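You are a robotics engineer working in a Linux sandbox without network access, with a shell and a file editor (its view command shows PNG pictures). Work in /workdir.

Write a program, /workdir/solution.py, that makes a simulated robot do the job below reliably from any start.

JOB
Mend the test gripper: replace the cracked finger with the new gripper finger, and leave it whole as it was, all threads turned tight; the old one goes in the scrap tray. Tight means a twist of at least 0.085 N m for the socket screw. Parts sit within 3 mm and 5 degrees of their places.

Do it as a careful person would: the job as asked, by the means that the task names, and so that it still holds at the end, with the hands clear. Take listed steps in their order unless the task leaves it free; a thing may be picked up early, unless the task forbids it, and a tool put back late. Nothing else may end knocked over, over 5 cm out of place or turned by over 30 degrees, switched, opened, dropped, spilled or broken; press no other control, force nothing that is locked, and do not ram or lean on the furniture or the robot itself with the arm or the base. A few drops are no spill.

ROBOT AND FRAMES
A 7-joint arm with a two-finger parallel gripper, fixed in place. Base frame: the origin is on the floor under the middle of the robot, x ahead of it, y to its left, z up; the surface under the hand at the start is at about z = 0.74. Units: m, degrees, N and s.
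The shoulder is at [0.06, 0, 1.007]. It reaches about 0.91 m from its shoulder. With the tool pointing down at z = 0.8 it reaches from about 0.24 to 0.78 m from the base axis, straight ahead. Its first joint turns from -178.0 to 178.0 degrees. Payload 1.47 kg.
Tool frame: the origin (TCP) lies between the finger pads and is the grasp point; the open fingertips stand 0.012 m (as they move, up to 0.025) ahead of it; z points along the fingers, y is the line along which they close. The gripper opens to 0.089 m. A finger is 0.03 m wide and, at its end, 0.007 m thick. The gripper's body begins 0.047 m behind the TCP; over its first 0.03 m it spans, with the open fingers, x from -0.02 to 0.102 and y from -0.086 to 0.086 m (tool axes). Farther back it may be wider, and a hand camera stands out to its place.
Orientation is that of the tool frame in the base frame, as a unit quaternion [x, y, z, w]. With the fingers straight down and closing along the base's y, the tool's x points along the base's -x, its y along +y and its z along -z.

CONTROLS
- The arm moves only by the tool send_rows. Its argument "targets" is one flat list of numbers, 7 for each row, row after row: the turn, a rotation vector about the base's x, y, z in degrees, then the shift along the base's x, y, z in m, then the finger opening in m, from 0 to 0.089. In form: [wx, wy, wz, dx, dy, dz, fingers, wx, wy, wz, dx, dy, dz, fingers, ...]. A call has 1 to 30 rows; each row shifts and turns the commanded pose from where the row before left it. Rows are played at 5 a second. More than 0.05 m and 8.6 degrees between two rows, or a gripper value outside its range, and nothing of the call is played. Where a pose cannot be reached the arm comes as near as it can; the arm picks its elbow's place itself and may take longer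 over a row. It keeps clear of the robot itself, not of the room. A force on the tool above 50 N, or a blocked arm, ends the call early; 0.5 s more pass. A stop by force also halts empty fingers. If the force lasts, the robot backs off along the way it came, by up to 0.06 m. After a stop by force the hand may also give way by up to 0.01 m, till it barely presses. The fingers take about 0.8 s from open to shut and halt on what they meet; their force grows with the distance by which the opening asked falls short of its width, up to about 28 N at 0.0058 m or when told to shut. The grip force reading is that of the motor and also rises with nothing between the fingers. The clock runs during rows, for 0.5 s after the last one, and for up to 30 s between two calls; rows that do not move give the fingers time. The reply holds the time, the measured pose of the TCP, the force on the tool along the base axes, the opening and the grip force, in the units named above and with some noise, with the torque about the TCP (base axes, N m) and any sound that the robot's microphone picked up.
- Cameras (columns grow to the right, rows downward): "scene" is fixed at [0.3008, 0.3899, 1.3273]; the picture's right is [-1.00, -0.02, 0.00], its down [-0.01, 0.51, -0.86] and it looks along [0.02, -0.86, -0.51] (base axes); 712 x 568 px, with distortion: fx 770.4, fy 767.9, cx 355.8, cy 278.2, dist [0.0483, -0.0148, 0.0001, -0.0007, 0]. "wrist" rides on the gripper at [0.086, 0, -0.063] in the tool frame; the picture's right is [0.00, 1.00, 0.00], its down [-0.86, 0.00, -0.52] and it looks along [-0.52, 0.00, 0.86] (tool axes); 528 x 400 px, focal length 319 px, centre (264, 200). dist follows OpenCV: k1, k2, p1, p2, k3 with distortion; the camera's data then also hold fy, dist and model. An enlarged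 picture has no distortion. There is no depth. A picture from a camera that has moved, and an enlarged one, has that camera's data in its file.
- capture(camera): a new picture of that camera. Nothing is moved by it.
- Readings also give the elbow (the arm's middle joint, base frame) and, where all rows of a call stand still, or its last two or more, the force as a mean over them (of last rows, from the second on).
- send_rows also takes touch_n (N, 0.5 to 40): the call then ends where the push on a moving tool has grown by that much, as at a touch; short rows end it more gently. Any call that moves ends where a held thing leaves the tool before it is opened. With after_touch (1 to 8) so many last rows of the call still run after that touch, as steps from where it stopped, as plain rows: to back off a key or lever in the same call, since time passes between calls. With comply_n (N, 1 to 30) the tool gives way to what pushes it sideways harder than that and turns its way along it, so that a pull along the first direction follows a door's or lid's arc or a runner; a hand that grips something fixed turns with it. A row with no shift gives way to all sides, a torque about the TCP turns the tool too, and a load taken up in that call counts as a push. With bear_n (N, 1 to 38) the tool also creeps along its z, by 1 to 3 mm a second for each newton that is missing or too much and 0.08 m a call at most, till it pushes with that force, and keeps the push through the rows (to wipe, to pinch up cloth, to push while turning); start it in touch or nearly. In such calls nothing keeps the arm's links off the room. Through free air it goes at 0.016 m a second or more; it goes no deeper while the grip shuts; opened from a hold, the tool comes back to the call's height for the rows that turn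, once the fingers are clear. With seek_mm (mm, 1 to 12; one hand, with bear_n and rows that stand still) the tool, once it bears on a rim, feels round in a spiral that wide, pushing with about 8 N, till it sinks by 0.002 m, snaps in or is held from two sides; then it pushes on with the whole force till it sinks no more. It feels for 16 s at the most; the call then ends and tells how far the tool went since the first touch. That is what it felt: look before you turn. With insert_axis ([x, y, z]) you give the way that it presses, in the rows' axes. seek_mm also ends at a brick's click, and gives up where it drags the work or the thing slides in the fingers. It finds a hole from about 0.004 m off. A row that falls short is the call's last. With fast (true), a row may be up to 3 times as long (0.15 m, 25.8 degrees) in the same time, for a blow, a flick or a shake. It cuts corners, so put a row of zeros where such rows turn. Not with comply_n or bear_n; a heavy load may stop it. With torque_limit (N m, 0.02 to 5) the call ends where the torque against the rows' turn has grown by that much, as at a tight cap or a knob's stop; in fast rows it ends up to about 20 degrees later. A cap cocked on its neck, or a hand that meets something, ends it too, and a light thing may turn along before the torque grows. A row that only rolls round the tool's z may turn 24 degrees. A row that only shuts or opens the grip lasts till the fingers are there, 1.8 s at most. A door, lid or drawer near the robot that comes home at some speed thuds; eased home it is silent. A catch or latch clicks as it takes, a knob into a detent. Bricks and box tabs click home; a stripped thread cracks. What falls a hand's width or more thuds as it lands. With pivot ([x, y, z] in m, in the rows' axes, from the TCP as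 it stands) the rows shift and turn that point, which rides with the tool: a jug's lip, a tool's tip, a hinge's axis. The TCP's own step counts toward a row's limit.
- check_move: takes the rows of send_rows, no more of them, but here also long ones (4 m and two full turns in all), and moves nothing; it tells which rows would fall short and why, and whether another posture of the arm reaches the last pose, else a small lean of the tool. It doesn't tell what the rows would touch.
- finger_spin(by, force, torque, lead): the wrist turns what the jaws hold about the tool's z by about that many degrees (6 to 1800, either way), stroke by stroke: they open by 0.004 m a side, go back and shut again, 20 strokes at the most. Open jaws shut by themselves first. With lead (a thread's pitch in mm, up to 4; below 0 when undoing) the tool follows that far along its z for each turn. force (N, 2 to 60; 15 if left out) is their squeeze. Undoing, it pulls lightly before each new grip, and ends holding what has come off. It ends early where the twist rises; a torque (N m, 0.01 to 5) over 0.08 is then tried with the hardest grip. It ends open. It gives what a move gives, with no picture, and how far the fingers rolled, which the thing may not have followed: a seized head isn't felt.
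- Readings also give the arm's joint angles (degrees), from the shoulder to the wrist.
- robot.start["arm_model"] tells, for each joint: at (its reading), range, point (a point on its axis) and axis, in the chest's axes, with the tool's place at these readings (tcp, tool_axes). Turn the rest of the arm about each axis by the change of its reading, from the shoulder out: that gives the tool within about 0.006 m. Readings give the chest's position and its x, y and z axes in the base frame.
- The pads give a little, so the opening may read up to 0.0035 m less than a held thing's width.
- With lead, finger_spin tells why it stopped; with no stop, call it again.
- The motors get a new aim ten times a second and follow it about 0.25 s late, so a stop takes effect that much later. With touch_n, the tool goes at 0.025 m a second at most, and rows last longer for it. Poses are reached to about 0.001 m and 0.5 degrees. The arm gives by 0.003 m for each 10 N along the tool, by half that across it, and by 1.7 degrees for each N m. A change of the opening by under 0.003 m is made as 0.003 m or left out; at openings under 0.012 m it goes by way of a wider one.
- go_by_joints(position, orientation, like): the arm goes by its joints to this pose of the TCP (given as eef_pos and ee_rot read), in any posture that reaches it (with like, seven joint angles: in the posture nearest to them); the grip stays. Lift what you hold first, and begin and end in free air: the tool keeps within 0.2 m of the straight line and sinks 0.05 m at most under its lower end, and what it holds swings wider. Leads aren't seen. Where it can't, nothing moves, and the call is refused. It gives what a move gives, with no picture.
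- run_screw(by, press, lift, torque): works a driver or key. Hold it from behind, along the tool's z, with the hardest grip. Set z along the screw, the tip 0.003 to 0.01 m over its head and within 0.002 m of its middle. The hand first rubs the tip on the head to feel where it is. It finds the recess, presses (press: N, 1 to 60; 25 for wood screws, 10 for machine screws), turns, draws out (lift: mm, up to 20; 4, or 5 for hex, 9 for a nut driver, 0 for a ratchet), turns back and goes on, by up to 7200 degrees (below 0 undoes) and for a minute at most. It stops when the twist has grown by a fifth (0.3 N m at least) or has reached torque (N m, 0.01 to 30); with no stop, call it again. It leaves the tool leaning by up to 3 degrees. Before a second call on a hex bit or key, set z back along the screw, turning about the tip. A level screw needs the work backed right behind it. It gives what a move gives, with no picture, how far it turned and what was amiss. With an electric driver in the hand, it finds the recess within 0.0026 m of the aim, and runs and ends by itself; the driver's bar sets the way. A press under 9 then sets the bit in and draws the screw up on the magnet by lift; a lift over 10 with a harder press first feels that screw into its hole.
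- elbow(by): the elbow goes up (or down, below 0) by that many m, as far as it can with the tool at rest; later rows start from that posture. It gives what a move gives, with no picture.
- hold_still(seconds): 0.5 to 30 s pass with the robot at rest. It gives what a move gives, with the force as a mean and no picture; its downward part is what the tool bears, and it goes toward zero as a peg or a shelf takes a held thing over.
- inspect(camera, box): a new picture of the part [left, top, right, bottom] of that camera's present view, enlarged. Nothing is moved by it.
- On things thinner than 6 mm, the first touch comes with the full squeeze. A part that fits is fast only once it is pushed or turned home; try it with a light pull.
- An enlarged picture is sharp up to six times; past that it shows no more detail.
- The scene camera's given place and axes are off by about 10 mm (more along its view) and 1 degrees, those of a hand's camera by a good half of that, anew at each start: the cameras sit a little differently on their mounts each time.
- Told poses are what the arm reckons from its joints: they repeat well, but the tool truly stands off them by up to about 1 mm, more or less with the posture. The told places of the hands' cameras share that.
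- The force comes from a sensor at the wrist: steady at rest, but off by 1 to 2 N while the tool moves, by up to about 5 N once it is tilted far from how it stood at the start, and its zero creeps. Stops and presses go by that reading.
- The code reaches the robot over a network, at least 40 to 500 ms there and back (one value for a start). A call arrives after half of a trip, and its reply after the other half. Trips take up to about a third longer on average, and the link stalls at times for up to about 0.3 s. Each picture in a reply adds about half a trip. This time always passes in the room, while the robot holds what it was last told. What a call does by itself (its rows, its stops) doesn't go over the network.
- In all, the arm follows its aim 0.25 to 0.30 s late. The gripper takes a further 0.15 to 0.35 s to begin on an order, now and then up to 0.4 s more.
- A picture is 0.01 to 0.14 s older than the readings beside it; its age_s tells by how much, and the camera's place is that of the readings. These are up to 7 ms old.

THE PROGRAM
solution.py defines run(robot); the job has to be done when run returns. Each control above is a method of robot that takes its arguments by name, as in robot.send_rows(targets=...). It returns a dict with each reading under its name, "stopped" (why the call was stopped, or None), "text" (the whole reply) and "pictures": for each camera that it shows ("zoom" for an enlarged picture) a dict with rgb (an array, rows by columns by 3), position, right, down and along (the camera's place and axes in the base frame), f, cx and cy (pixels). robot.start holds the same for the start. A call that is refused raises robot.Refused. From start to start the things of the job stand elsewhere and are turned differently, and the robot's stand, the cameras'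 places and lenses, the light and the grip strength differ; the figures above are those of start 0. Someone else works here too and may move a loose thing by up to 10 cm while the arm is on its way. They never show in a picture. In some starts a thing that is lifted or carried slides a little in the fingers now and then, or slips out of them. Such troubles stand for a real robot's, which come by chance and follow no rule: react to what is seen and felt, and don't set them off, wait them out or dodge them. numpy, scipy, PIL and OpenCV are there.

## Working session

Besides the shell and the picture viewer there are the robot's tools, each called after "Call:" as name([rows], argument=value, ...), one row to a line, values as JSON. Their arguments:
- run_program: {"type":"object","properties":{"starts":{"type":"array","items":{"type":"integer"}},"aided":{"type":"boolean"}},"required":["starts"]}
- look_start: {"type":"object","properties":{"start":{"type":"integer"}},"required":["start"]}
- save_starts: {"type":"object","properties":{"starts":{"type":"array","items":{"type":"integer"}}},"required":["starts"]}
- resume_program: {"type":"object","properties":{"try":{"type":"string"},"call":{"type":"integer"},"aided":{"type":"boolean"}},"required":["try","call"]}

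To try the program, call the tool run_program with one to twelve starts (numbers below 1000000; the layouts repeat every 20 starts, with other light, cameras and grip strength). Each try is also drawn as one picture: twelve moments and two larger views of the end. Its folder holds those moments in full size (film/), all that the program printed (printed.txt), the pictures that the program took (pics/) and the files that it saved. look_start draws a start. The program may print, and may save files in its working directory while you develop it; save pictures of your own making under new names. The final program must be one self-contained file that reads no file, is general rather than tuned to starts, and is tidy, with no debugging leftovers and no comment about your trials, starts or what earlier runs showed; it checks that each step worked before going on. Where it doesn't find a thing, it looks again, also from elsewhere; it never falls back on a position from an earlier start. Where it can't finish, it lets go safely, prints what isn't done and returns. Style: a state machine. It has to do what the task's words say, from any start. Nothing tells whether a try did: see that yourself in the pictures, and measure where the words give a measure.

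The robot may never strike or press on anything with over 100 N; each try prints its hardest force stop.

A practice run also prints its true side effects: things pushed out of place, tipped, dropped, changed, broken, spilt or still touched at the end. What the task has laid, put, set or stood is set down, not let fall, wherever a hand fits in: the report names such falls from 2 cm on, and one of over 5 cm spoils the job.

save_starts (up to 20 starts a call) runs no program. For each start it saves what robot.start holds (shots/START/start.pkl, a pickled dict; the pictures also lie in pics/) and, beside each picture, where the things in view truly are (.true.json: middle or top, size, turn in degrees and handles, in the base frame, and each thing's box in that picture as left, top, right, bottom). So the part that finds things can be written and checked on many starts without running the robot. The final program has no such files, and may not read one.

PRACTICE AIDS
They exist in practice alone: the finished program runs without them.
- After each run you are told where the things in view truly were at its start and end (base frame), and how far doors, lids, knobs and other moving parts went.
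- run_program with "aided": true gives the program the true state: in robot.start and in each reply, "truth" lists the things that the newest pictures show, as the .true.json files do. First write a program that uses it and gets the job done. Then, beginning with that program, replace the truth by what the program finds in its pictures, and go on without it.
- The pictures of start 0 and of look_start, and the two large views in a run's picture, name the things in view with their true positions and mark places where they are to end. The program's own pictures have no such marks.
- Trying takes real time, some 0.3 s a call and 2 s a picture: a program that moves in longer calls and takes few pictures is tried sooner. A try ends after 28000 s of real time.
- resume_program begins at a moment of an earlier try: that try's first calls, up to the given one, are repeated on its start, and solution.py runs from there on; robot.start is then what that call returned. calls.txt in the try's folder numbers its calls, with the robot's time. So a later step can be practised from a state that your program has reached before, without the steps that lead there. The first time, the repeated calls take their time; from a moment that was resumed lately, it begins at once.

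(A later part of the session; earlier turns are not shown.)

```bash
cd /workdir; cat src/h_place.py
```

```text
# ---------------------------------------------------------------- the things on the bench

# Spots round a hole at which a tip feels for it, the nearest first.
HOPS = [np.zeros(3)] + [radius * turn(UP, angle)[0] for radius, start in ((0.0016, 0), (0.0028, 30), (0.0034, 0))
                        for angle in start + np.array([0, 180, 60, 240, 120, 300])]


class Thing:
    """A thing with its looks, its pose as last known, and a word for where it is."""

    def __init__(self, name, place, shape, marks=None, fall=None, bulk=None):
        self.name, self.place, self.shape, self.marks, self.fall = name, place, shape, marks, fall
        self.bulk = bulk        # the room that it takes up, if that is less than its shape shows
        self.pose = None
        self.fell_at = None     # where to start searching for it, if that pose no longer holds
        self.ruled_out = []     # where it has seemed to be since, and was not
        self.fumbles = 0

    def lose(self, fell_at=None):
        self.place, self.fell_at, self.ruled_out = "unknown", fell_at, []

    @property
    def corners(self):
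        return np.concatenate([part.corners for part in self.shape])

    def solids(self, pose):
        return [Part(None, pose(part.corners)) for part in self.bulk or self.shape if part.walls is not None]

    def lying(self, point, yaw, roll):
        """Its pose when it lies rolled about its x axis, with its middle over a point and its foot level with that."""
        R = turn(UP, yaw) @ turn([1, 0, 0], roll)
        middle = R @ (self.corners.min(0) + self.corners.max(0)) / 2
        return Pose(point - [*middle[:2], (self.corners @ R[2]).min()], R)


def cloud(boxes):
    """Points all over the faces of the box that bounds each set of corners."""
    points = []
    for low, high in ((corners.min(0), corners.max(0)) for corners in boxes):
        grid = box(*(np.linspace(a, b, int((b - a) / 0.005) + 2) for a, b in zip(low, high)))
        points.append(grid[np.any((grid == low) | (grid == high), axis=1)])
    return np.concatenate(points)


def along_sight(eye, pose, z):
    """A pose moved along the line on which it is seen, to where it has a given z."""
    return Pose(eye + (pose.p - eye) * (z - eye[2]) / (pose.p - eye)[2], pose.R)


class Skyline:
    """How high things reach over each square millimetre of the bench, with some room round them."""

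    def __init__(self, things, room=ROOM):
        self.middle, heights = things[0].pose.p[:2], np.full((1000, 1000), BENCH, np.float32)
        solids = [thing.pose(part.corners) for thing in things for part in thing.bulk or thing.shape]
        for corners in sorted(solids, key=lambda corners: corners[:, 2].max()):
            cv2.fillConvexPoly(heights, cv2.convexHull(self.cells(corners)), float(corners[:, 2].max()))
        self.heights = cv2.dilate(heights, cv2.getStructuringElement(cv2.MORPH_ELLIPSE, (2 * round(room * 1000) + 1,) * 2))

    def cells(self, points):
        return np.int32((points[:, :2] - self.middle) * 1000 + 500.5)

    def headroom(self, points):
        columns, rows = np.clip(self.cells(points), 0, 999).T
        return float(np.min(points[:, 2] - self.heights[rows, columns]))


class Workplace:
    """What is known of the bench, with the moves and looks that all steps share."""

    def __init__(self, robot):
        self.robot = robot
        self.arm = Arm(robot)
        self.eye = Eye(robot, self.arm)
        self.gripper = Thing("the test gripper", "bench", gripper_shape(), GRIPPER_MARKS)
        self.backdrop = Thing("the backdrop", "bench", backdrop_shape(0.16))
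        self.tray = Thing("the scrap tray", "bench", tray_shape(), TRAY_MARKS, bulk=tray_bulk())
        self.block = Thing("the key's block", "bench", block_shape(), BLOCK_MARKS)
        self.key = Thing("the hex key", "block", key_shape(), fall=KEY_FALL)
        self.old = Thing("the cracked finger", "channel", finger_shape(None), fall=FINGER_FALL)
        self.new = Thing("the new finger", "bench", finger_shape("blue"), FINGER_MARKS, FINGER_FALL)
        self.screws = {x: Thing(f"the {side} screw", "seated", screw_shape(), fall=SCREW_FALL)
                       for x, side in zip(HOLES, ("front", "rear"))}
        self.things = [self.gripper, self.backdrop, self.tray, self.block, self.key, self.old, self.new,
                       *self.screws.values()]
        self.held = None        # the thing in the hand
        self.hold = None        # its pose in the tool frame
        self.gauged = False     # whether a touch has just shown where the held key's tip is
        self.earlier = [None, None]

    @property
    def frame(self):
        return self.gripper.pose

    def others(self, *but):
        return [thing for thing in self.things if thing.pose is not None and thing not in (self.held, *but)]

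    def screws_that_are(self, *places):
        return [x for x, screw in self.screws.items() if screw.place in places]

    # ---- moving

    def fitting(self, opening, *but, room=ROOM):
        """A test of whether the arm reaches some poses with the hand clear of all things but some."""
        skyline, hand = Skyline(self.others(*but), room), cloud(hand_shape(opening))
        return lambda *poses: all(skyline.headroom(pose(hand)) > -0.002 for pose in poses) and self.arm.reaches(*poses)

    def access(self, thing):
        """A sieve for grips (pose, width) on a thing: it yields those that the hand gets to, with the play it has."""
        fitting = cache(lambda opening, room: self.fitting(opening, thing, room=room))
        return lambda grips: ((pose, width, play) for play, room in ((PLAY, ROOM), (SNUG, ROOM / 2)) for pose, width in grips
                              if fitting(width + play, room)(pose, pose.shifted(0.04 * UP)))

    def route(self, goal):
        """Poses that lead to a goal: straight, or by way of an upright tool if the wrist cannot follow that."""
        start = self.arm.aim
        poses = self.arm.path(start, goal, 0.02)
        if max(start.R[2, 2], goal.R[2, 2]) > -0.97 and not self.arm.reaches(*poses[1:-1:2]):
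            ways = [start, *(Pose(pose.p, tool_down(pose.yaw)) for pose in (start, goal)), goal]
            poses = [pose for a, b in zip(ways, ways[1:]) for pose in self.arm.path(a, b, 0.02)]
        return poses

    def travel(self, goal):
        """Goes to a pose in free air, lifting the hand and what it holds over whatever is in between."""
        skyline, points = Skyline(self.others()), cloud(hand_shape(self.arm.gap))
        if self.held:
            points = np.r_[points, self.hold(cloud([part.corners for part in self.held.shape]))]
        poses = self.route(goal)
        lifts = np.array([max(0.0, HOVER - 0.001 - skyline.headroom(pose(points))) for pose in poses])
        heights = np.array([pose.p[2] for pose in poses]) + lifts
        heights = np.maximum.reduce([heights, np.r_[heights[1:], 0] * (np.r_[lifts[1:], 0] > 0),
                                     np.r_[0, heights[:-1]] * (np.r_[0, lifts[:-1]] > 0)])
        heights = np.minimum(np.maximum.accumulate(heights), np.maximum.accumulate(heights[::-1])[::-1])
        self.arm.move(*(Pose([*pose.p[:2], z], pose.R) for pose, z in zip(poses, heights)), goal)
        if not self.held:
            self.arm.raise_elbow()

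    def spread(self, opening):
        """Sets the empty hand's opening, first rising if there is no room for that."""
        lack = HOVER - Skyline(self.others()).headroom(self.arm.pose(cloud(hand_shape(opening))))
        if lack > 0.003:
            self.arm.shift(lack * UP)
        self.arm.open(opening)

    def tool_for(self, pose):
        """Where the tool has to be for the held thing to take a pose."""
        return pose * self.hold.inverse()

    def held_pose(self):
        return self.arm.pose * self.hold

    def grasp(self, thing, width):
        """Shuts the hand on a thing; the pads bring it to their middle and square it up."""
        opening = self.arm.opening
        if not self.arm.grip(width):
            thing.lose()
            self.arm.open(opening)
            raise Trouble(f"the fingers did not get hold of {thing.name}")
        hold, middle = self.arm.pose.inverse() * thing.pose, thing.corners[:, 2].max() / 2 * UP
        across = max(np.r_[hold.R.T, -hold.R.T], key=lambda axis: axis[1])
        squared = Rotation.from_rotvec(np.cross(across, [0, 1, 0])).as_matrix() @ hold.R
        self.hold = Pose(hold(middle) * [1, 0, 1] - squared @ middle, squared)
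        self.held, self.gauged, thing.place, thing.fumbles = thing, False, "hand", 0

    def take(self, thing, grip, width, play=PLAY):
        """Comes down on a thing by feel and grasps it."""
        thing.fumbles += 1
        self.spread(width + play)
        self.travel(grip.shifted(0.04 * UP))
        self.arm.settle(grip.shifted(0.02 * UP))
        if self.arm.move(grip, step=0.004, touch=4) and self.arm.pose.p[2] > grip.p[2] + 0.005:
            thing.lose()
            self.arm.shift(0.02 * UP)
            raise Trouble(f"the fingers met something on their way to {thing.name}")
        self.grasp(thing, width)

    def lift(self, height, stuck="unknown"):
        """Lifts the held thing by feel. If it does not come, it is left, and its place is named so."""
        thing = self.held
        if self.arm.shift(height * UP, step=0.005, touch=9):
            self.release(thing.pose)
            thing.place = stuck
            raise Trouble(f"{thing.name} is stuck")

    def let_go(self, pose, opening):
        """Opens the hand on the held thing, which should then have some pose."""
        thing, self.held = self.held, None
        thing.pose = pose
        thing.lose()
        self.arm.open(opening)

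    def release(self, pose):
        self.let_go(pose, self.arm.gap + SNUG)
        self.arm.shift(-0.05 * self.arm.pose.R[:, 2])

    def lay(self, pose, rest=None):
        """Lowers the held thing by feel towards a pose, and lets go."""
        self.travel(self.tool_for(pose.shifted(0.02 * UP)))
        self.arm.shift(-0.035 * UP, step=0.003, touch=3)
        self.release(rest or pose)

    def settle(self, pose):
        self.arm.settle(self.tool_for(pose), self.hold.p)

    def probe(self, pose, under):
        """Lowers the held thing towards a pose and up to `under` below it; gives the height at which it touched."""
        way = pose.p - self.held_pose().p
        self.arm.probe(way * [1, 1, 0], under - way[2])
        return self.held_pose().p[2] - BACK_OFF - pose.p[2]

    def sink(self, mouth, depth, hops):
        """Lowers the held thing's tip into a hole, feeling round if it lands beside it; tells whether it went in."""
        self.settle(mouth.shifted(HOVER * UP))
        along, landed = turn(UP, self.arm.pose.yaw), 0.0
        for hop in HOPS[:hops]:
            level = self.probe(mouth.shifted(along @ hop), depth + 0.002)
            if level < max(-0.0025, landed - 0.006):
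                return True
            landed = level
        return False

    def free_spots(self, thing, good=lambda rest: True):
        """Some free places nearby where a thing would lie `good`, each as (point, heading, roll)."""
        def free(rest):
            ground = rest(body) * [1, 1, 0] + (BENCH + 0.001) * UP
            return self.frame.local(ground)[:, 0].min() > BENCH_EDGE and skyline.headroom(ground) > 0 and good(rest)

        skyline, fall = Skyline(self.others(thing)), thing.fall
        body = cloud([np.r_[thing.corners - fall.margin, thing.corners + fall.margin]])
        near = self.arm.pose.p if thing.place in ("hand", "slipped") else thing.pose.p
        points = [self.frame(x, y, 0) for x in np.arange(-0.17, 0.11, 0.03) for y in np.arange(-0.23, 0.2, 0.03)]
        spots = product(sorted(points, key=lambda point: np.linalg.norm(point - near)),
                        self.frame.yaw + np.arange(-180, 180, 30), {rest for _, rest in fall.layings})
        return list(islice((spot for spot in spots if free(thing.lying(*spot))), 100))

    def laying(self, thing, hold, width, spots):
        """A thing's poses when let go and at rest, on the first of some spots where a hold allows that, or None."""
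        fits, hand = self.fitting(width + SNUG, thing), np.concatenate(hand_shape(width))
        for roll, rest_roll in thing.fall.layings:
            if (thing.lying(0.004 * UP, 0, roll) * hold.inverse())(hand)[:, 2].min() > 0:
                for point, yaw, _ in (spot for spot in spots if spot[2] == rest_roll):
                    pose = thing.lying(point, yaw, roll)
                    if fits(*(pose.shifted(z * UP) * hold.inverse() for z in (0.004, 0.04))):
                        return pose, thing.lying(point, yaw, rest_roll)
        return None

    # ---- looking

    def look(self, at=None, width=None):
        """A view in which the held thing counts as part of the hand."""
        view = self.eye.look(at, width)
        if self.held:
            view.screens += self.held.solids(self.held_pose())
        return view

    def overview(self):
        """Two views of the whole work area."""
        if not self.held:
            self.spread(OPEN)
        views = []
        for side, earlier in zip((0.03, -0.14), self.earlier):
            self.travel(Pose(self.frame(-0.05, side, 0.31), tool_down(self.frame.yaw, 28)))
            views.append(self.look())
            views[-1].earlier = earlier
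        return views

    def glance(self):
        """Looks over the bench, to find again what has been moved and to tell later what has changed."""
        self.earlier = [None, None]
        self.earlier = views = self.overview()
        for thing in (self.tray, self.block, self.new):
            if thing.place == "bench" and self.fit_flat(views, thing.shape, thing.pose, 0.003)[1] < 0.55:
                self.find(thing, views)

    def beside(self, points):
        """Which points lie off the test gripper's plate."""
        return np.any(np.abs(self.frame.local(points)[..., :2] - [0.014, 0.034]) > [0.12, 0.08], axis=-1)

    def find(self, thing, views):
        """Searches views for a thing that stands on the bench."""
        with_key = thing is self.block and self.key.place == "block"
        rough, score = search(views, thing.marks + STOWED_KEY_MARKS * with_key, self.frame.p, 0.32, 0.0025, 360, self.beside)
        if score < 0.5:
            raise Trouble(f"{thing.name} is not to be seen")
        ways = [rough, Pose.flat(rough.p, rough.yaw + 180)] if thing is self.block and not with_key else [rough]
        thing.pose, _ = max((self.fit_flat(views, thing.shape, way, 0.005) for way in ways), key=lambda fit: fit[1])
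        if with_key:
            self.key.pose = self.key_at_rest()
            self.backdrop.shape = backdrop_shape(max(0.16, self.frame.local(thing.pose.p)[0] + 0.06))

    def key_at_rest(self):
        yaw = self.frame.yaw + wrap(self.block.pose.yaw + 90 - self.frame.yaw, 180)
        return Pose.flat(self.block.pose(KEY_HOLE, 0, KEY_REST), yaw)

    @staticmethod
    def fit_flat(views, shape, guess, reach):
        return fit_shape(views, shape, lambda x: guess.nudged([0, 0, x[0], x[1], x[2], 0]), 3, reach)

    def confirm(self, thing, middle, width, measure=True):
        """Looks at a thing from close by. If it is not where it was, it is searched for and the step starts anew."""
        pose, share = self.fit_flat([self.look(thing.pose(middle), width)], thing.shape, thing.pose, 0.004)
        if share < (0.55 if measure else 0.3):
            self.find(thing, self.overview())
            raise Trouble(f"{thing.name} was not where it had been")
        if measure:
            thing.pose = pose

    def view_from(self, side, point, width):
        """A close view of a point, from the left (+1) or the right (-1)."""
        angles = ((60, 0), (40, 0), (70, 20), (40, 20), (20, 0), (20, 30), (10, 45), (-10, 0))
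        stances = (holding(point, (0.01, 0, distance), self.arm.bearing(point) + side * yaw, pitch)
                   for distance in (0.13, 0.19) for yaw, pitch in angles)
        self.travel(sure(first(stances, self.fitting(OPEN))))
        return self.look(point, width)

    def spot(self, thing):
        """Searches the bench for a fallen thing, first near where it was lost; gives poses that it may have there."""
        def allowed(points):
            apart = [np.linalg.norm(points[..., :2] - point[:2], axis=-1) > 0.012 for point in barred]
            in_tray = np.all(np.abs(self.tray.pose.local(points)[..., :2]) < (0.085, 0.06), axis=-1)
            return np.all(apart + [~in_tray | (thing is self.old)], axis=0)

        views, fall = self.overview(), thing.fall
        if thing.marks and not thing.ruled_out:
            upright, score = search(views, thing.marks, self.frame.p, 0.32, 0.0025, 360, self.beside)
            if score > 0.6:
                return [upright]
        barred = thing.ruled_out + [self.frame(x, 0, 0) for x in HOLES if fall is SCREW_FALL]
        barred += [self.new.pose(x, 0, 0) for x in self.screws_that_are("new finger")]
        for radius in (0.09, 0.3):
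            finds = [(*search(views, ringed(fall.colour, fall.half, 0.007, z), thing.fell_at, radius, 0.0025, 180, allowed), z)
                     for z in np.arange(0.006, 0.13 if thing is self.key else 0.065, 0.008)]
            patch, score, z = max(finds, key=lambda find: find[1])
            if score > 0.55:
                turns = [patch.R @ turn(UP, yaw) @ turn([0, 1, 0], tilt) @ turn([1, 0, 0], roll)
                         for yaw, tilt, roll in product(fall.yaws, fall.tilts, fall.rolls)]
                poses = [Pose(patch.p + z * UP - R @ fall.middle, R) for R in turns]
                return [pose for pose in poses if pose(thing.corners)[:, 2].min() > BENCH - 0.02]
        thing.lose()
        raise Trouble(f"{thing.name} is not to be seen")

    def locate(self, thing):
        """Measures a thing in whatever pose: where it should be, or else wherever it shows on the bench."""
        fall, fallen = thing.fall, thing.fell_at is not None
        starts = self.spot(thing) if fallen else [thing.pose]
        point = starts[0](fall.middle)
        self.spread(OPEN)
        views = [self.view_from(side, point, fall.span) for side in sorted((1, -1), key=lambda side: side * self.arm.wrist)]
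        for view, other in product(views, self.others(thing)):
            view.screens += other.solids(other.pose)
        parts = [Part(part.look or "steel", part.corners) for part in thing.shape]
        pose, share = fit_freely(views, parts, starts, 6 if fallen or fall is not SCREW_FALL else 0)
        if share < 0.6:
            if fallen:
                thing.ruled_out.append(point)
            else:
                thing.lose(point)
            raise Trouble(f"{thing.name} is not where it seemed to be")
        thing.pose = pose

    # ---- measuring the key, and what the hand holds

    def fit_held(self, views, starts, stiffness, reach):
        """Fits the held thing from some holds on. It can slide along the pads: x and z, weighed by their stiffness."""
        prior = np.array([0.5, 0.02, 0.5, stiffness[0], 0.5, stiffness[1]])
        places = [lambda x, start=start: self.arm.pose.nudged(x) * start for start in starts]
        pose, share = fit_best(views, self.held.shape, places, 6, reach, lambda x: prior * x)
        if share < 0.4:
            raise Trouble(f"{self.held.name} cannot be made out in the hand")
        return self.arm.pose.inverse() * pose

    def slid(self, slides):
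        """The hold after each of some slides (x, z, turn)."""
        return [Pose([x, 0, z], turn([0, 1, 0], angle)) * self.hold for x, z, angle in slides]

    def see_held_key(self):
        """Measures the held key against a plain background: first its handle, then the end of its dark shaft."""
        view, hold = self.eye.look(), self.hold
        down = -self.arm.pose.R[2]
        edge = hold(0, 0, KEY_LENGTH - 0.0078) + 0.0268 * hold.R[:, 0] * np.sign(hold.R[0, 0])
        slides = np.arange(-0.015, 0.035, 0.0001)
        slide = slides[run_end(cue(view.sample(self.arm.pose(edge + slides[None, :, None] * down)), "red")[0] - 0.5)]
        hold = hold.shifted(slide * down * (abs(slide) > 0.002))
        handle = Pose(hold(0, 0, KEY_LENGTH), np.eye(3))
        holds = [handle * Pose(np.zeros(3), turn([0, 1, 0], a)) * handle.inverse() * hold for a in np.arange(-20, 20, 0.1)]
        tips = np.array([hold.p for hold in holds]) + np.array([[[0, y, 0]] for y in (0, -0.006, 0.006)])
        dark = cue(view.sample(self.arm.pose(tips)), "dark")
        shaft = np.clip(dark[0] - dark[1:].max(0), 0, 0.4)
        hold = holds[40 + np.correlate(shaft, np.repeat([1, -1], 40)).argmax()]
        self.hold = self.fit_held([view, self.eye.look(self.arm.pose(hold.p), 0.05)], [hold], (2, 2), 0.002)

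    def see_standing_key(self, tip, sunk):
        """Measures how the key stands whose tip is sunk into something at a known point."""
        def fit(leans):
            places = [lambda x, lean=lean: upright.nudged([*(x[:2] + lean), x[2], 0, 0, x[3]]) for lean in leans]
            return fit_best(views, shape, places, 4, 0.004, lambda x: 2 * x[3:])

        views, upright = [self.eye.look()], Pose.flat(tip, self.key.pose.yaw)
        shape = self.key.shape + [Part(None, prism(0.006, (-0.002, sunk + 0.004), 8))]
        pose, share = fit([(0, 0)])
        if share < 0.7:
            pose, share = fit(product(np.linspace(-0.3, 0.3, 11), repeat=2))
        if share < 0.45:
            self.key.lose(tip)
            raise Trouble("the key does not stand where it was left")
        self.key.pose = Pose(tip, pose.R)
        return self.key.pose

    def gauge_key(self, yaw):
        """Finds the held key's tip by a look, and by a touch on the finger between the screws."""
        skyline, disc = Skyline(self.others()), prism(0.012, [0.001], 8)
        grounds = [self.frame(x, y, 0) for y in (-0.068, -0.09) for x in (0, 0.025, -0.025, 0.05, -0.05, 0.075)]
        ground = first(grounds, lambda point: skyline.headroom(point + disc) > 0)
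        sight = self.tool_for(Pose.flat(np.zeros(3), yaw))(self.eye.mount.p)
        self.travel(self.tool_for(Pose.flat((grounds[0] if ground is None else ground) + sight * 0.068 / sight[2], yaw)))
        self.see_held_key()
        spot = Pose.flat(self.frame(0, 0, CHANNEL + TANG), yaw)
        self.travel(self.tool_for(spot.shifted((HEAD + FREE + HOVER) * UP)))
        self.arm.shift(-(HEAD + FREE + 2 * HOVER) * UP, step=0.003, touch=3)
        tip = self.held_pose()
        slide = tip.p[2] - spot.p[2]
        tip = tip.shifted(-slide * UP) if slide > 0.0025 else along_sight(self.eye.pose.p, tip, spot.p[2])
        self.hold = self.arm.pose.inverse() * tip
```

```bash
cd /workdir; cat src/h_zgrips.py src/i_key.py src/e_shapes.py
```

```text
# ---------------------------------------------------------------- ways of holding things

KEY_GRIP = Pose([0, 0, KEY_LENGTH], np.diag([1.0, -1.0, -1.0]))    # the usual hold: tool frame in the key's frame
SCREW_GRIPS = dict(zip(HOLES, (-0.003, 0.002)))     # where along the pads each screw is held, clear of its neighbours
ANY_PITCH = (0, 20, 45, -20)


def standing(pose, degrees):
    return pose.R[2, 2] > np.cos(np.radians(degrees))


def levelled(rod):
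    """The pose of a screw or the key, rolled about its own axis so that its x axis is level."""
    x = np.cross(rod.R[:, 2], UP) + 0.01 * rod.R[:, 0]
    return Pose(rod.p, np.column_stack([unit(x), np.cross(rod.R[:, 2], unit(x)), rod.R[:, 2]]))


def key_grip(key, flip=0, pitch=0):
    """The tool's pose for holding the key by its handle."""
    return key * KEY_GRIP * Pose(np.zeros(3), turn(UP, flip) @ turn([0, 1, 0], pitch))


def handle_grips(key, yaw):
    """All such poses, the upright ones first, and of those the one that heads nearest to yaw."""
    flips = sorted((0, 180), key=lambda flip: abs(wrap(key.yaw + flip - yaw)))
    return [key_grip(key, flip, pitch) for pitch in (0, 10, 15, 20, 25, -10) for flip in flips]


def finger_grip(finger, x=-0.041, flip=0, pitch=0):
    """The tool's pose for holding a finger by its sides."""
    tips = finger(x, 0, 0.01) + (PAD * abs(np.sin(np.radians(pitch))) - 0.006) * UP
    return holding(tips, (0, 0, FINGERTIP), finger.yaw + flip, pitch)


def screw_grip(finger, x):
    """The tool's pose for holding a screw that stands free in a finger's hole."""
    return holding(finger(x, 0, TANG + 0.0012), (SCREW_GRIPS[x], 0, FINGERTIP), finger.yaw)


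def pinches(points, yaws, width, inset, pitches=ANY_PITCH):
    """Grips (pose, width) on some points, `inset` from the pads' edges. Pitched pads use their lower corner."""
    return [(holding(point, (x, 0, FINGERTIP - inset), yaw + flip, pitch), width) for pitch in pitches
            for x in ((0, inset - PAD, PAD - inset) if pitch == 0 else [np.sign(pitch) * (inset - PAD)])
            for point, yaw, flip in product(points, yaws, (0, 180))]


def finger_grips(finger):
    spots = (-0.041, -0.01, 0.012) if abs(finger.R[2, 2]) > 0.7 else (-0.041, -0.055, -0.03)
    return [(finger_grip(finger, x, flip, pitch), FINGER_WIDTH) for pitch, x, flip in product((0, 15, 30), spots, (0, 180))]


def raising_key_grips(key):
    """Grips with which the key can be stood up."""
    if standing(key, 45):
        return [(pose, HANDLE_WIDTH) for pose in handle_grips(key, 0)]
    return pinches([key(0, 0, 0.054)], [key.yaw + 90], SHAFT_WIDTH, 0.005, (45, 55, 35))


def moving_key_grips(key):
    """Grips with which the key can at least be moved: on its shaft, and along and across its handle."""
    shaft = [key(0, 0, z) for z in (0.05, 0.058, 0.04, 0.03, 0.02, 0.01, 0.004)]
    ends = [key(x, 0, KEY_LENGTH) for x in (-0.024, 0.024)]
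    return (pinches(shaft, [key.yaw + 90], SHAFT_WIDTH, 0.005)
            + pinches([key(0, 0, KEY_LENGTH)], [key.yaw + 90], HANDLE_LENGTH, 0.008)
            + pinches(ends, [key.yaw], HANDLE_HEIGHT, 0.006, [0])[:4] * int(abs(key.R[2, 2]) < 0.4))


def raising_screw_grips(screw):
    """Grips with which a screw can be stood up."""
    head = screw(0, 0, SCREW_LENGTH - HEAD / 4)
    if standing(screw, 20):
        return pinches([head], range(0, 180, 15), HEAD_WIDTH, 0.005, [0])[:24]
    return pinches([head], [screw.yaw + 90], HEAD_WIDTH, 0.004, (65, 60))


def moving_screw_grips(screw):
    """Grips with which a screw can at least be moved: across it, or from end to end."""
    if abs(screw.R[2, 2]) > 0.9:
        return pinches([screw(0, 0, 0.005)], range(0, 180, 30), SHANK_WIDTH, 0.005)
    return (pinches([screw(0, 0, SCREW_LENGTH - HEAD / 2)], [screw.yaw + 90], HEAD_WIDTH, 0.004)
            + pinches([screw(0, 0, SCREW_LENGTH / 2)], [screw.yaw], SCREW_LENGTH, 0.0035, (0, 15, -15)))

# ---------------------------------------------------------------- working the screws with the key

UNDO, DO_UP = 1, -1     # senses of turning, anticlockwise from above


class Driver:
    """Turns a screw stroke by stroke. Between strokes the key stands in the socket while the hand swings back."""

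    def __init__(self, work, screw, sense):
        self.work, self.arm, self.screw, self.sense = work, work.arm, screw, sense
        self.top = screw.pose(0, 0, SCREW_LENGTH)
        self.turned = 0.0

    def socket(self):
        """Where the key's tip should be by now."""
        top = np.clip(self.top[2] + self.sense * self.turned / 360 * PITCH, SEAT, SEAT + FREE)
        return np.array([*self.top[:2], top - SOCKET])

    def key_yaw(self, offset):
        """The key's heading when the tool heads some degrees off straight out."""
        return self.arm.bearing(self.top) + offset - self.work.hold.yaw

    def offsets(self):
        """The ends of the longest run of tool headings at which the key can stand upright on the screw."""
        fits, runs = self.work.fitting(HANDLE_WIDTH), [[]]
        for offset in range(-150, 151, 15):
            if fits(self.work.tool_for(Pose.flat(self.top, self.key_yaw(offset)))):
                runs[-1].append(offset)
            else:
                runs.append([])
        run = max(runs, key=len)
        if len(run) < 6:
            raise Trouble("there is no room to turn the key")
        return run[0], run[-1]

    def aim(self, yaw):
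        """Brings the tip over the screw, and measures the head from there."""
        work = self.work
        work.travel(work.tool_for(Pose.flat(self.top + HOVER * UP, yaw)))
        guess = Pose(self.top - SCREW_LENGTH * UP, np.eye(3))
        screw, share = fit_shape([work.look(self.top, 0.04)], screw_shape()[:1], lambda d: guess.shifted([*d, 0]), 2, 0.002)
        if share > 0.6:
            self.top = screw(0, 0, SCREW_LENGTH)

    def swing(self, degrees):
        """Turns the key about its tip while pressing it down; tells whether the twist rose."""
        pivot = self.work.held_pose().p - self.arm.pose.p
        return self.arm.twist(degrees, 7.5, bear_n=4, insert_axis=[0, 0, -1], pivot=pivot.tolist(), torque_limit=0.12)

    def feel(self, low, high):
        """Presses the key on and turns it to and fro, until it has sunk in and drives; gives how deep it is."""
        def room(way):
            return min(high + self.arm.wrist if way > 0 else -self.arm.wrist - low, self.arm.wrist_room(way))

        self.arm.play([(np.zeros(3), np.zeros(3))] * 4, bear_n=4, insert_axis=[0, 0, -1])
        way, depth = DO_UP if room(DO_UP) > 75 else UNDO, 0.0
        for _ in range(6):
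            way, sunk = way if room(way) > 30 else -way, depth > 0.0027
            stiff = self.swing(way * min(40 if sunk else 75, room(way)))
            depth = self.top[2] - self.work.held_pose().p[2]
            if stiff or sunk or not 0.0006 < depth < 0.0054:
                break
        return depth

    def enter(self):
        """Sets the key into the socket."""
        work, (low, high) = self.work, self.offsets()
        yaw = self.key_yaw(np.clip(-self.arm.wrist, low, high))
        if not work.gauged:
            work.gauge_key(yaw)
        work.gauged = False
        self.aim(yaw)
        for hop in HOPS[:7]:
            work.settle(Pose.flat(self.top + 0.7 * hop + 0.008 * UP, work.held_pose().yaw))
            depth = self.feel(low, high)
            if 0.0027 < depth < 0.0054:
                return
            self.arm.shift(0.012 * UP)
            if not -0.001 < depth < 0.0027:
                break
        raise Trouble(f"the key did not go into {self.screw.name}")

    def let_go(self):
        """Leaves the key standing and raises the hand clear of it."""
        self.work.let_go(self.work.held_pose(), OPEN)
        self.arm.move(Pose(self.socket() + (KEY_LENGTH + 0.03) * UP, tool_down(self.arm.pose.yaw)))

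    def regrip(self, skew):
        """Takes hold of the handle as far back as the wrist goes; the closing jaws may turn it by up to `skew`."""
        work, arm, sense = self.work, self.arm, self.sense
        self.let_go()

        def swing_back():
            room = arm.wrist_room(-sense)
            ahead = (sense * (arm.pose.yaw - work.key.pose.yaw) - room) % 180
            back = room if ahead <= skew else room - (180 - ahead)
            if abs(back) > 3:
                arm.twist(-sense * back, 24)

        swing_back()
        key = work.see_standing_key(self.socket(), SOCKET)
        leaning = not standing(key, 3.5)
        skew = 4 if leaning else skew
        swing_back()
        upright = Pose.flat(self.socket(), key.yaw + wrap(arm.pose.yaw - key.yaw, 180))
        if leaning:
            grip = key_grip(key, wrap(arm.pose.yaw - upright.yaw))
            arm.move(grip.nudged([0, 0, 0, 0, 0, -0.03]), grip, step=0.01)
            work.grasp(work.key, HANDLE_WIDTH)
            arm.move(work.tool_for(upright), step=0.004)
        else:
            arm.move(Pose(self.socket() + KEY_LENGTH * UP, tool_down(arm.pose.yaw)), step=0.015)
            work.key.pose = upright.nudged([0, -key.R[2, 0], 0, 0, 0, 0])
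            work.grasp(work.key, HANDLE_WIDTH)
        self.turned += sense * wrap(upright.yaw - key.yaw)

    def stroke(self, degrees, per_row, limit):
        """Turns by so much at most, as far as the wrist goes; tells whether the twist rose by `limit` before."""
        wrist, degrees = self.arm.wrist, min(degrees, self.arm.wrist_room(self.sense))
        stiff = self.arm.twist(self.sense * degrees, per_row, bear_n=3, torque_limit=limit)
        self.turned += abs(self.arm.wrist - wrist) * self.arm.gearing
        self.screw.pose = Pose(self.socket() + (SOCKET - SCREW_LENGTH) * UP, self.screw.pose.R)
        return stiff

    def undo(self):
        """Runs the screw out. A free screw would not hold the key up, so the last stroke begins well before that."""
        needed = max(400, (SEAT + FREE - self.top[2]) / PITCH * 360 + 50)
        while self.turned < needed:
            self.regrip(26)
            room = self.arm.wrist_room(UNDO)
            if self.stroke(max(20, room - 180) if 0 < needed - self.turned - room < 180 else room, 24, 0.6):
                raise Trouble(f"{self.screw.name} does not turn")

    def do_up(self):
        """Runs the screw in, more gently near its seat, and then pulls it tight."""
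        brisk = (self.top[2] - SEAT) / PITCH * 360 - 450
        while self.turned < brisk + 1800:
            early = self.turned < brisk
            self.regrip(26 if early else 4)
            if self.stroke(360, 24 if early else 12, 0.12):
                for _ in range(8):
                    if abs(self.arm.torque[2]) < TIGHT and self.arm.wrist_room(self.sense) > 0:
                        self.arm.twist(self.sense * 4, 4)
                if abs(self.arm.torque[2]) >= TIGHT:
                    self.arm.twist(-self.sense * 6, 6)
                    return
        raise Trouble(f"{self.screw.name} does not come tight")

    def withdraw(self):
        self.arm.shift(0.015 * UP, step=0.005)
        self.work.gauged = True

# ---------------------------------------------------------------- the things' shapes

def key_shape():
    """The T-handled key: origin at its tip, z up the shaft, x along the handle."""
    shaft = np.r_[prism(0.0028, (0.0006, KEY_LENGTH), 6, start=30), prism(0.0023, [0], 6, start=30)]
    neck = np.r_[prism(0.007, [KEY_LENGTH - 0.008], 12), prism(0.0045, [KEY_LENGTH - 0.021], 12)]
    handle = rounded_box((HANDLE_LENGTH / 2, HANDLE_WIDTH / 2, HANDLE_HEIGHT / 2), 0.004, KEY_LENGTH)
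    return [Part("red", handle), Part("dark", shaft), Part(None, neck)]


def screw_shape(x=0.0, z=0.0):
    """A screw, head and shank: its tip stands at (x, 0, z)."""
    top = z + SCREW_LENGTH
    shank = np.r_[prism(SHANK_WIDTH / 2, (z + 0.0006, top - HEAD), at=(x, 0)), prism(0.0024, [z], at=(x, 0))]
    head = np.r_[prism(HEAD_WIDTH / 2, (top - HEAD + 0.0005, top - 0.0006), at=(x, 0)),
                 prism(HEAD_WIDTH / 2 - 0.0005, (top - HEAD, top), at=(x, 0))]
    return [Part("dark", head), Part("steel", shank)]


def finger_shape(pad_look, screws=(), hang=0.0):
    """A gripper finger: origin on its foot between the holes, x towards the tang's end, the pad on the +y side."""
    plan = [(-0.027, -0.0098), (-0.040, -0.0098), (-0.0993, 0.0045), (-0.0993, 0.0098), (-0.027, 0.0098)]
    parts = [Part(None, box((-0.027, 0.025), (-0.01, 0.01), (0, TANG))),
             Part(None, [(x, y, z) for x, y in plan for z in (0, 0.02)]),
             Part("steel", box((-0.027, 0.0248), (-0.0098, 0.0098), [TANG])),
             Part("steel", box([0.025], (-0.0098, 0.0098), (0.0003, TANG))),
             Part("steel", [(x, y, 0.02) for x, y in plan]),
             Part(pad_look, box((-0.098, -0.060), (0.0098, 0.0148), (0.001, 0.019)))]
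    for x in HOLES:
        parts += screw_shape(x, -hang) if x in screws else [Part("steel", prism(0.0034, [TANG], at=(x, 0)))]
    return parts


def block_shape():
    """The key's block: origin on the bench under its middle, x towards the key's hole."""
    holes = [Part("dark", prism(0.0035, [BLOCK_TOP], at=(x, 0))) for x in (KEY_HOLE, -0.010, -0.036)]
    return holes + [Part(look, box((-0.052, 0.052), (-0.024, 0.024), z))
                    for look, z in (("red", (0, BLOCK_TOP)), ("steel", [BLOCK_TOP]))]


def tray_shape():
    corners = [prism(radius, [z], 12, at=(x, y)) for radius, z in ((0.005, 0), (0.007, 0.027))
               for x in (-0.067, 0.067) for y in (-0.042, 0.042)]
    return [Part("red", np.concatenate(corners))]


def tray_bulk():
    """The tray's floor and its four walls."""
    walls = [box(side * np.array([0.070, 0.074]), (-0.049, 0.049), (0, 0.027)) for side in (1, -1)]
    walls += [box((-0.074, 0.074), side * np.array([0.045, 0.049]), (0, 0.027)) for side in (1, -1)]
    return [Part(None, corners) for corners in walls + [box((-0.074, 0.074), (-0.049, 0.049), (0, 0.003))]]


def gripper_shape():
    """The test gripper without the finger: origin on the bench between the screws, x towards its black body."""
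    solids = [box((-0.106, 0.134), (-0.046, 0.114), (0, 0.005)),
              box((0.030, 0.075), (-0.021, 0.089), (0, 0.052)),
              box((0.075, 0.125), (-0.002, 0.070), (0, 0.067)),
              box((-0.100, 0.030), (0.056, 0.080), (0.028, 0.048)),
              box((-0.025, 0.030), (-0.013, 0.013), (0, 0.028)),
              box((-0.003, 0.030), (-0.022, 0.092), (0, 0.014)),
              box((-0.091, -0.079), (-0.014, 0.082), (0, 0.028))]
    solids += [prism(0.005, (0, 0.014), 8, at) for at in product((-0.096, 0.124), (-0.036, 0.104))]
    return [Part("steel", box((-0.106, 0.134), (-0.046, 0.114), [0.006]))] + [Part(None, corners) for corners in solids]


def backdrop_shape(front):
    """The room that is left to the leaflet, which leans back from `front` on, and to the wall beside the bench."""
    leaflet = [box((front + 0.03 * i, 0.45), (-0.3, 0.3), (0, 0.06 + 0.065 * i)) for i in range(4)]
    return [Part(None, corners) for corners in leaflet + [box((-0.4, 0.4), (-0.45, -0.345), (0, 0.25))]]


def hand_shape(gap):
    """The robot's hand in the tool frame, as boxes: three for each finger, then the body and the camera."""
    tip, boxes = np.interp(gap, [0.035, 0.05, 0.07, OPEN], [FINGERTIP, 0.0235, 0.019, 0.012]), []
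    for side in (-1, 1):
        boxes += [box((-0.0155, 0.0155), side * (gap / 2 + np.array([0, 0.007])), (tip - 0.045, tip)),
                  box((-0.013, 0.013), side * (gap / 2 + np.array([0.005, 0.016])), (tip - 0.06, tip - 0.012)),
                  box((-0.016, 0.016), side * np.array([gap / 2, max(0.06, gap / 2 + 0.042)]), (-0.07, tip - 0.05))]
    return boxes + [box((-0.026, 0.026), (-0.052, 0.052), (-0.14, -0.047)),
                    box((0.03, 0.104), (-0.02, 0.02), (-0.1, -0.047)),
                    box((-0.06, 0.04), (-0.045, 0.045), (-0.14, -0.085))]


def ringed(colour, half, gap, z):
    """Marks for a rectangle of one colour with none of it round about."""
    (x, y), near, far = half, gap, gap + 0.01
    sides = [((-x - far, -x - near), (-y, y)), ((x + near, x + far), (-y, y)),
             ((-x, x), (-y - far, -y - near)), ((-x, x), (y + near, y + far))]
    return [(colour, 3, (-x, x), (-y, y), z)] + [(colour, -0.5, xs, ys, z) for xs, ys in sides]


GRIPPER_MARKS = [("bench", -2, (-0.104, 0.132), (-0.044, 0.112), 0.006),
                 ("bench", 0.7, (-0.135, -0.112), (-0.044, 0.112), 0.0),
                 ("bench", 0.7, (-0.104, 0.132), (0.120, 0.145), 0.0),
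                 ("bench", 0.7, (-0.104, 0.132), (-0.075, -0.052), 0.0),
                 ("dark", 1.5, (0.032, 0.073), (-0.019, 0.087), 0.052),
                 ("dark", 1, (-0.060, 0.030), (0.061, 0.077), 0.048),
                 ("dark", -0.5, (0.089, 0.103), (0.0, 0.068), 0.066),
                 ("blue", 0.5, (-0.097, -0.062), (0.054, 0.060), 0.048),
                 ("red", 1, (-0.090, 0.048), (0.160, 0.248), 0.015)]
FINGER_MARKS = [("blue", 2, (-0.097, -0.061), (0.010, 0.015), 0.018),
                ("bench", -1, (-0.026, 0.024), (-0.008, 0.008), 0.010),
                ("bench", -1, (-0.065, -0.028), (-0.004, 0.008), 0.020),
                ("bench", 0.5, (-0.100, 0.025), (-0.026, -0.014), 0.010),
                ("bench", 0.5, (-0.055, 0.025), (0.014, 0.026), 0.010),
                ("bench", 0.3, (0.029, 0.040), (-0.010, 0.010), 0.010)]
BLOCK_MARKS = ringed("cream", (0.050, 0.022), 0.008, BLOCK_TOP)
STOWED_KEY_MARKS = [("red", 1.5, (KEY_HOLE - 0.006, KEY_HOLE + 0.006), (-0.024, 0.024), KEY_REST + KEY_LENGTH)]
TRAY_MARKS = ringed("red", (0.072, 0.047), 0.008, 0.028)

# How a fallen thing is searched for: the colour and half size of the patch that it makes, the point of it that is
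# in the middle of that patch, the headings, tilts and rolls that it may have there, and how wide a view it needs.
# And how it is laid anew: pairs of its roll when let go and at rest, and the free margin that it needs.
Fall = namedtuple("Fall", "colour half middle yaws tilts rolls span layings margin")
KEY_FALL = Fall("red", (0.024, 0.007), (0, 0, KEY_LENGTH), [0], (0, -20, 20, -45, 45), range(0, 360, 12), 0.24,
                [(side * roll, side * 90) for roll in (90, 115, 140, 65, 50) for side in (1, -1)], 0.01)
SCREW_FALL = Fall("changed", (0.005, 0.005), (0, 0, 0.014), range(0, 360, 20), [0], (0, 50, 82, 180), 0.06,
                  [(side * roll, side * 82) for roll in (82, 105, 130, 60) for side in (1, -1)], 0.022)
FINGER_FALL = Fall("changed", (0.055, 0.008), (-0.035, 0, 0.009), (0, 180), (0, -14, 14), (0, 90, 180, 270), 0.2,
                   [(0, 0), (43, 0), (-43, 0), (90, 90), (-90, -90), (133, 90), (-133, -90), (180, 180)], 0.01)
```

```bash
cd /workdir; cat src/j_job.py | head -270
```

```text
# ---------------------------------------------------------------- the job

# Where the lettering is in the tool frame, and the tool's heading (from straight out) and pitch.
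CALIBRATION_VIEWS = (((0.04, 0, 0.12), 0, 10), ((0.04, 0.06, 0.12), 0, 10), ((0.04, -0.06, 0.12), 0, 10),
                     ((0, 0, 0.11), 85, 25), ((0, 0, 0.10), 85, 0), ((0, 0, 0.05), 0, 0),
                     ((0, 0, 0.09), -85, 0), ((0.04, 0.02, 0.11), -85, 25))
FINGER_SLIDES = list(product((-0.003, 0, 0.003), (0, 0.004, 0.008), (0, -6, 6)))


class Job(Workplace):
    """The state machine. Each state is a method that returns the next one; plan picks it from how things stand."""

    def run(self):
        state, troubles = self.find_gripper, Counter()
        for _ in range(400):
            name = state.__name__
            try:
                state = state()
                troubles[name] = 0
            except (Trouble, self.robot.Refused) as trouble:
                print(f"{name}: {trouble}")
                if isinstance(trouble, Dropped):
                    self.note_drop()
                troubles[name] += 1
                state = None if troubles[name] > 9 else self.plan if self.old.pose else state
            if state is None:
                break
        self.clear_hand()
        print("\n".join(f"not done: {what}" for what in self.left_to_do()) or "done")

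    def note_drop(self):
        thing = self.held
        thing.lose(self.held_pose().p)
        if thing.fall is SCREW_FALL:
            thing.place = "slipped"
        self.held = self.arm.held_width = None

    def plan(self):
        if self.held is self.key:
            if self.arm.held_width != HANDLE_WIDTH:
                return self.stow_key
            if self.screws_that_are("seated", "started"):
                return self.undo if self.screws_that_are("seated") else self.tighten
            return self.stow_key
        if self.held:
            return {self.old: self.scrap_old, self.new: self.fit_new}.get(self.held, self.insert_screw)
        if self.first_that_is("slipped"):
            return self.empty_hand
        if abs(self.arm.upper_arm) > 70:
            return self.unwind
        if self.first_that_is("unknown"):
            return self.check_thing
        if self.first_that_is("astray"):
            return self.fetch_new if self.first_that_is("astray") is self.new else self.fetch_stray
        if self.new.place == "bench" and not self.handy(self.fitting(FINGER_WIDTH + PLAY, self.new), self.new.pose):
            return self.turn_new
        if self.screws_that_are("seated", "started"):
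            return self.take_key
        if self.screws_that_are("free"):
            return self.take_screw
        if self.old.place == "channel":
            return self.take_old
        return self.take_new if self.new.place == "bench" else self.finish

    def first_that_is(self, place):
        return first(self.things, lambda thing: thing.place == place)

    def left_to_do(self):
        goals = [(self.old, "tray", "is not in the scrap tray"), (self.new, "channel", "is not fitted"),
                 *((screw, "tight", "is not tight in the new finger") for screw in self.screws.values()),
                 (self.key, "block", "is not back in its block")]
        return [f"{thing.name} {words}" for thing, place, words in goals if thing.place != place]

    @property
    def seat(self):
        """A finger's pose in the channel."""
        return self.frame.shifted(CHANNEL * UP)

    def unwind(self):
        high = Pose(self.frame(-0.03, -0.03, 0.25), tool_down(self.frame.yaw))
        self.spread(OPEN)
        self.arm.shift(max(0.0, high.p[2] - self.arm.pose.p[2]) * UP + (high.p - self.arm.pose.p) * [0.4, 0.4, 0])
        self.arm.unwind(high)
        return self.plan

    # ---- getting to know the bench

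    def find_gripper(self):
        scene = View(self.robot.capture(camera="scene")["pictures"]["scene"])
        rough, score = search([scene], GRIPPER_MARKS, [0.3, 0], 0.8, 0.012)
        if score < 0.35:
            self.arm.unwind(Pose(turn(UP, 25) @ self.arm.pose.p, tool_down(self.arm.bearing(self.arm.pose.p) + 25)))
            raise Trouble("the test gripper is not to be seen")
        self.arm.unwind(Pose(rough(-0.05, 0, 0.34), tool_down(rough.yaw)))
        self.arm.move(Pose(rough(-0.05, 0, 0.31), tool_down(rough.yaw, 28)))
        self.gripper.pose, score = search([self.look()], GRIPPER_MARKS, rough.p, 0.15, 0.006)
        if score < 0.45:
            raise Trouble("the test gripper is not where it seemed")
        self.backdrop.pose = self.frame
        return self.calibrate

    def calibrate(self):
        """Works out how the hand's camera sits, from views of the lettering on the test gripper."""
        lettering, views = Pose(self.frame(0.052, 0.034, 0.052), self.frame.R), []
        for ahead, yaw, pitch in CALIBRATION_VIEWS:
            self.travel(holding(lettering.p, ahead, self.arm.bearing(lettering.p) + yaw, pitch))
            views.append(self.look())
        self.eye.error, lettering, misfit = fit_mount(views, lettering)
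        self.gripper.pose = Pose.flat(lettering(-0.052, -0.034, 0) * [1, 1, 0] + BENCH * UP, self.frame.yaw)
        if misfit > 0.0008:
            raise Trouble("the views of the lettering do not agree")
        return self.survey

    def survey(self):
        self.earlier = views = self.overview()
        plate, share = self.fit_flat(views, self.gripper.shape, self.frame, 0.005)
        if share < 0.4:
            raise Trouble("the test gripper's plate cannot be made out")
        self.gripper.pose = Pose(self.frame.p, plate.R)
        for thing in (self.tray, self.block, self.new):
            self.find(thing, views)
        sightings = [[along_sight(eye, tip, SEAT - SCREW_LENGTH).p for eye, tip in sights]
                     for sights in self.sight_screws().values()]
        from_each_side = np.mean(sightings, 0)
        middle = from_each_side.mean(0)
        self.eye.error[3:] += (middle - from_each_side[-1]) @ self.eye.pose.R
        self.gripper.pose = Pose([*middle[:2], BENCH], self.frame.R)
        self.old.pose = self.seat
        for x, screw in self.screws.items():
            screw.pose = Pose(self.frame(x, 0, SEAT - SCREW_LENGTH - BENCH), self.frame.R)
        return self.plan

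    def sight_screws(self):
        """Looks at the screws in the test gripper from two sides; gives for each its (camera, tip) from either."""
        middle = self.frame(0, 0, SEAT - BENCH)
        sights = {x: [] for x in self.screws_that_are("seated", "free", "started", "tight")}
        for side in sorted((-90, 90), key=lambda side: side * self.arm.wrist):
            self.travel(holding(middle, (0, 0, 0.13), self.frame.yaw + side))
            view = self.look(middle, 0.06)
            for x in sights:
                screw, guess = self.screws[x], Pose(self.frame(x, 0, SEAT - SCREW_LENGTH - BENCH + FREE / 2), self.frame.R)
                places = [lambda d, hop=hop: guess.shifted([*(d + hop), 0]) for hop in product((-0.003, 0, 0.003), repeat=2)]
                tip, share = fit_best([view], screw_shape()[:1], places, 2, 0.002)
                if share < 0.5:
                    if self.old.pose:
                        screw.lose()
                    raise Trouble(f"{screw.name} cannot be made out")
                sights[x].append((view.pose.p - (SCREW_LENGTH - HEAD / 2) * UP, tip))
        return sights

    def measure_screws(self):
        """Finds where the screws in the test gripper are; gives how far each stands above its seat."""
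        rises = {}
        for x, sights in self.sight_screws().items():
            seated, free = (np.array([along_sight(*sight, SEAT - SCREW_LENGTH + z).p for sight in sights]) for z in (0, FREE))
            apart, closing = np.diff(seated, axis=0)[0], np.diff(free - seated, axis=0)[0]
            share = -apart @ closing / (closing @ closing)
            self.screws[x].pose = Pose(np.mean(seated + share * (free - seated), 0), self.frame.R)
            rises[x] = share * FREE
        return rises

    # ---- the key

    def tipped(self, pose, hold, fits):
        """An upright pose of the key, tipped towards the robot by as little as lets a hold reach it, or None."""
        axis = turn(UP, self.arm.bearing(pose.p) - 90)[:, 0]
        return first((Pose(pose.p, turn(axis, tilt) @ pose.R) for tilt in range(0, 13, 2)), lambda pose: fits(pose * hold.inverse()))

    def stow_pose(self, hold):
        """An upright pose of the key in its block that a hold reaches, or None.

        Held by the handle, the key goes in as it stood; held by the shaft, as nearly so as the arm allows.
        """
        fits, rest = self.fitting(HANDLE_WIDTH + PLAY, self.key), self.key_at_rest()
        skews = [0] if abs(hold.R[1, 1]) > 0.7 else [0] + [side * skew for skew in range(15, 91, 15) for side in (1, -1)]

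        def swing(pose):
            return abs(wrap((pose * hold.inverse()).yaw - self.arm.bearing(rest.p)) + self.arm.wrist)

        poses = [pose for skew in skews
                 for pose in sorted((Pose.flat(rest.p, rest.yaw + skew + flip) for flip in (0, 180)), key=swing)]
        return first(poses, lambda pose: all(self.tipped(pose.shifted(z * UP), hold, fits) for z in (0.002, 0.016, 0.037, 0.045))
                     and first(handle_grips(pose, 0), lambda grip: fits(grip, grip.shifted(0.04 * UP))))

    def take_key(self):
        def grip():
            fits = self.fitting(HANDLE_WIDTH + PLAY, self.key)
            return sure(first(handle_grips(self.key.pose, self.frame.yaw), lambda pose: fits(pose, pose.shifted(0.05 * UP))))

        if self.screws_that_are("started"):
            self.measure_screws()
        self.spread(OPEN)
        self.travel(grip().shifted(0.05 * UP))
        self.confirm(self.block, (0, 0, BLOCK_TOP), 0.15)
        self.see_standing_key(self.key_at_rest().p, BLOCK_TOP - KEY_REST)
        self.take(self.key, grip(), HANDLE_WIDTH)
        self.arm.shift(self.key.pose.R[:, 2] * 0.036, step=0.01)
        return self.plan

    def undo(self):
        return self.drive(UNDO, "seated", "free")

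    def tighten(self):
        return self.drive(DO_UP, "started", "tight")

    def drive(self, sense, before, after):
        driver = Driver(self, self.screws[self.screws_that_are(before)[0]], sense)
        driver.enter()
        driver.undo() if sense == UNDO else driver.do_up()
        driver.screw.place = after
        driver.withdraw()
        return self.plan

    def stow_key(self):
        def over(height):
            return sure(self.tipped(rest.shifted(height * UP), self.hold, fits))

        depth, by_handle = BLOCK_TOP - KEY_REST, self.arm.held_width == HANDLE_WIDTH
        rest, fits = sure(self.stow_pose(self.hold)), self.fitting(HANDLE_WIDTH + PLAY, self.key)
        if by_handle:
            self.travel(self.tool_for(over(0.045).shifted(-0.016 * self.block.pose.R[:, 0])))
            self.confirm(self.block, (0, 0, BLOCK_TOP), 0.15)
            self.see_held_key()
            rest = Pose(self.key_at_rest().p, rest.R)
        mouth = over(depth + HOVER).shifted(-HOVER * UP)
        self.travel(self.tool_for(mouth.shifted(HOVER * UP)))
        if not self.sink(mouth, 0.007, 7 if by_handle else 19):
            self.arm.shift(0.012 * UP)
            if not by_handle:
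                self.set_aside()
            raise Trouble("the key did not go into its block")
        aside = (self.held_pose().p - mouth.p) * [1, 1, 0]
        self.arm.move(*(self.tool_for(over(z).shifted(aside)) for z in (0.016, 0.002)), step=0.003, touch=5)
        self.release(rest)
        return self.plan

    # ---- the screws

    def take_screw(self):
        self.glance()
        for x, rise in self.measure_screws().items():
            if rise < FREE * 0.3:
                self.screws[x].place = "seated"
                raise Trouble(f"{self.screws[x].name} is still in its thread")
        x = self.screws_that_are("free")[0]
        screw = self.screws[x]
        self.take(screw, screw_grip(self.seat, x).shifted((screw.pose.p - self.seat(x, 0, 0)) * [1, 1, 0]), HEAD_WIDTH)
        self.lift(0.016, "seated")
        return self.plan

    def hole_of(self, screw):
        return first(self.screws, lambda x: self.screws[x] is screw)

    def mouth_for(self, screw, hold):
        """The pose in which a screw enters its hole in the new finger from a hold, or None."""
        upright = hold.R[2, 2] < -0.999
        fits = self.fitting(HEAD_WIDTH, screw, *[self.new] * int(upright), room=ROOM / 2)
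        ahead = self.new.pose.yaw - hold.inverse().yaw
        poses = [Pose.flat(self.new.pose(self.hole_of(screw), 0, TANG), ahead + skew)
                 for skew in ((0, 180) if upright else sorted(range(-180, 180, 15), key=abs))]
        return first(poses, lambda pose: fits(*(pose.shifted(z * UP) * hold.inverse() for z in (-0.007, 0.03))))

    def insert_screw(self):
        screw, upright = self.held, self.hold.R[2, 2] < -0.999
        mouth = sure(self.mouth_for(screw, self.hold))
        aside = [self.tool_for(mouth.shifted(self.new.pose.R @ [-0.005, y, z])) for z in (0.024, 0.04) for y in (-0.025, 0.025)]
        self.travel(first(aside, self.fitting(HEAD_WIDTH)) or aside[-1])
        self.confirm(self.new, (-0.02, 0, TANG), 0.13)
        if upright:
```

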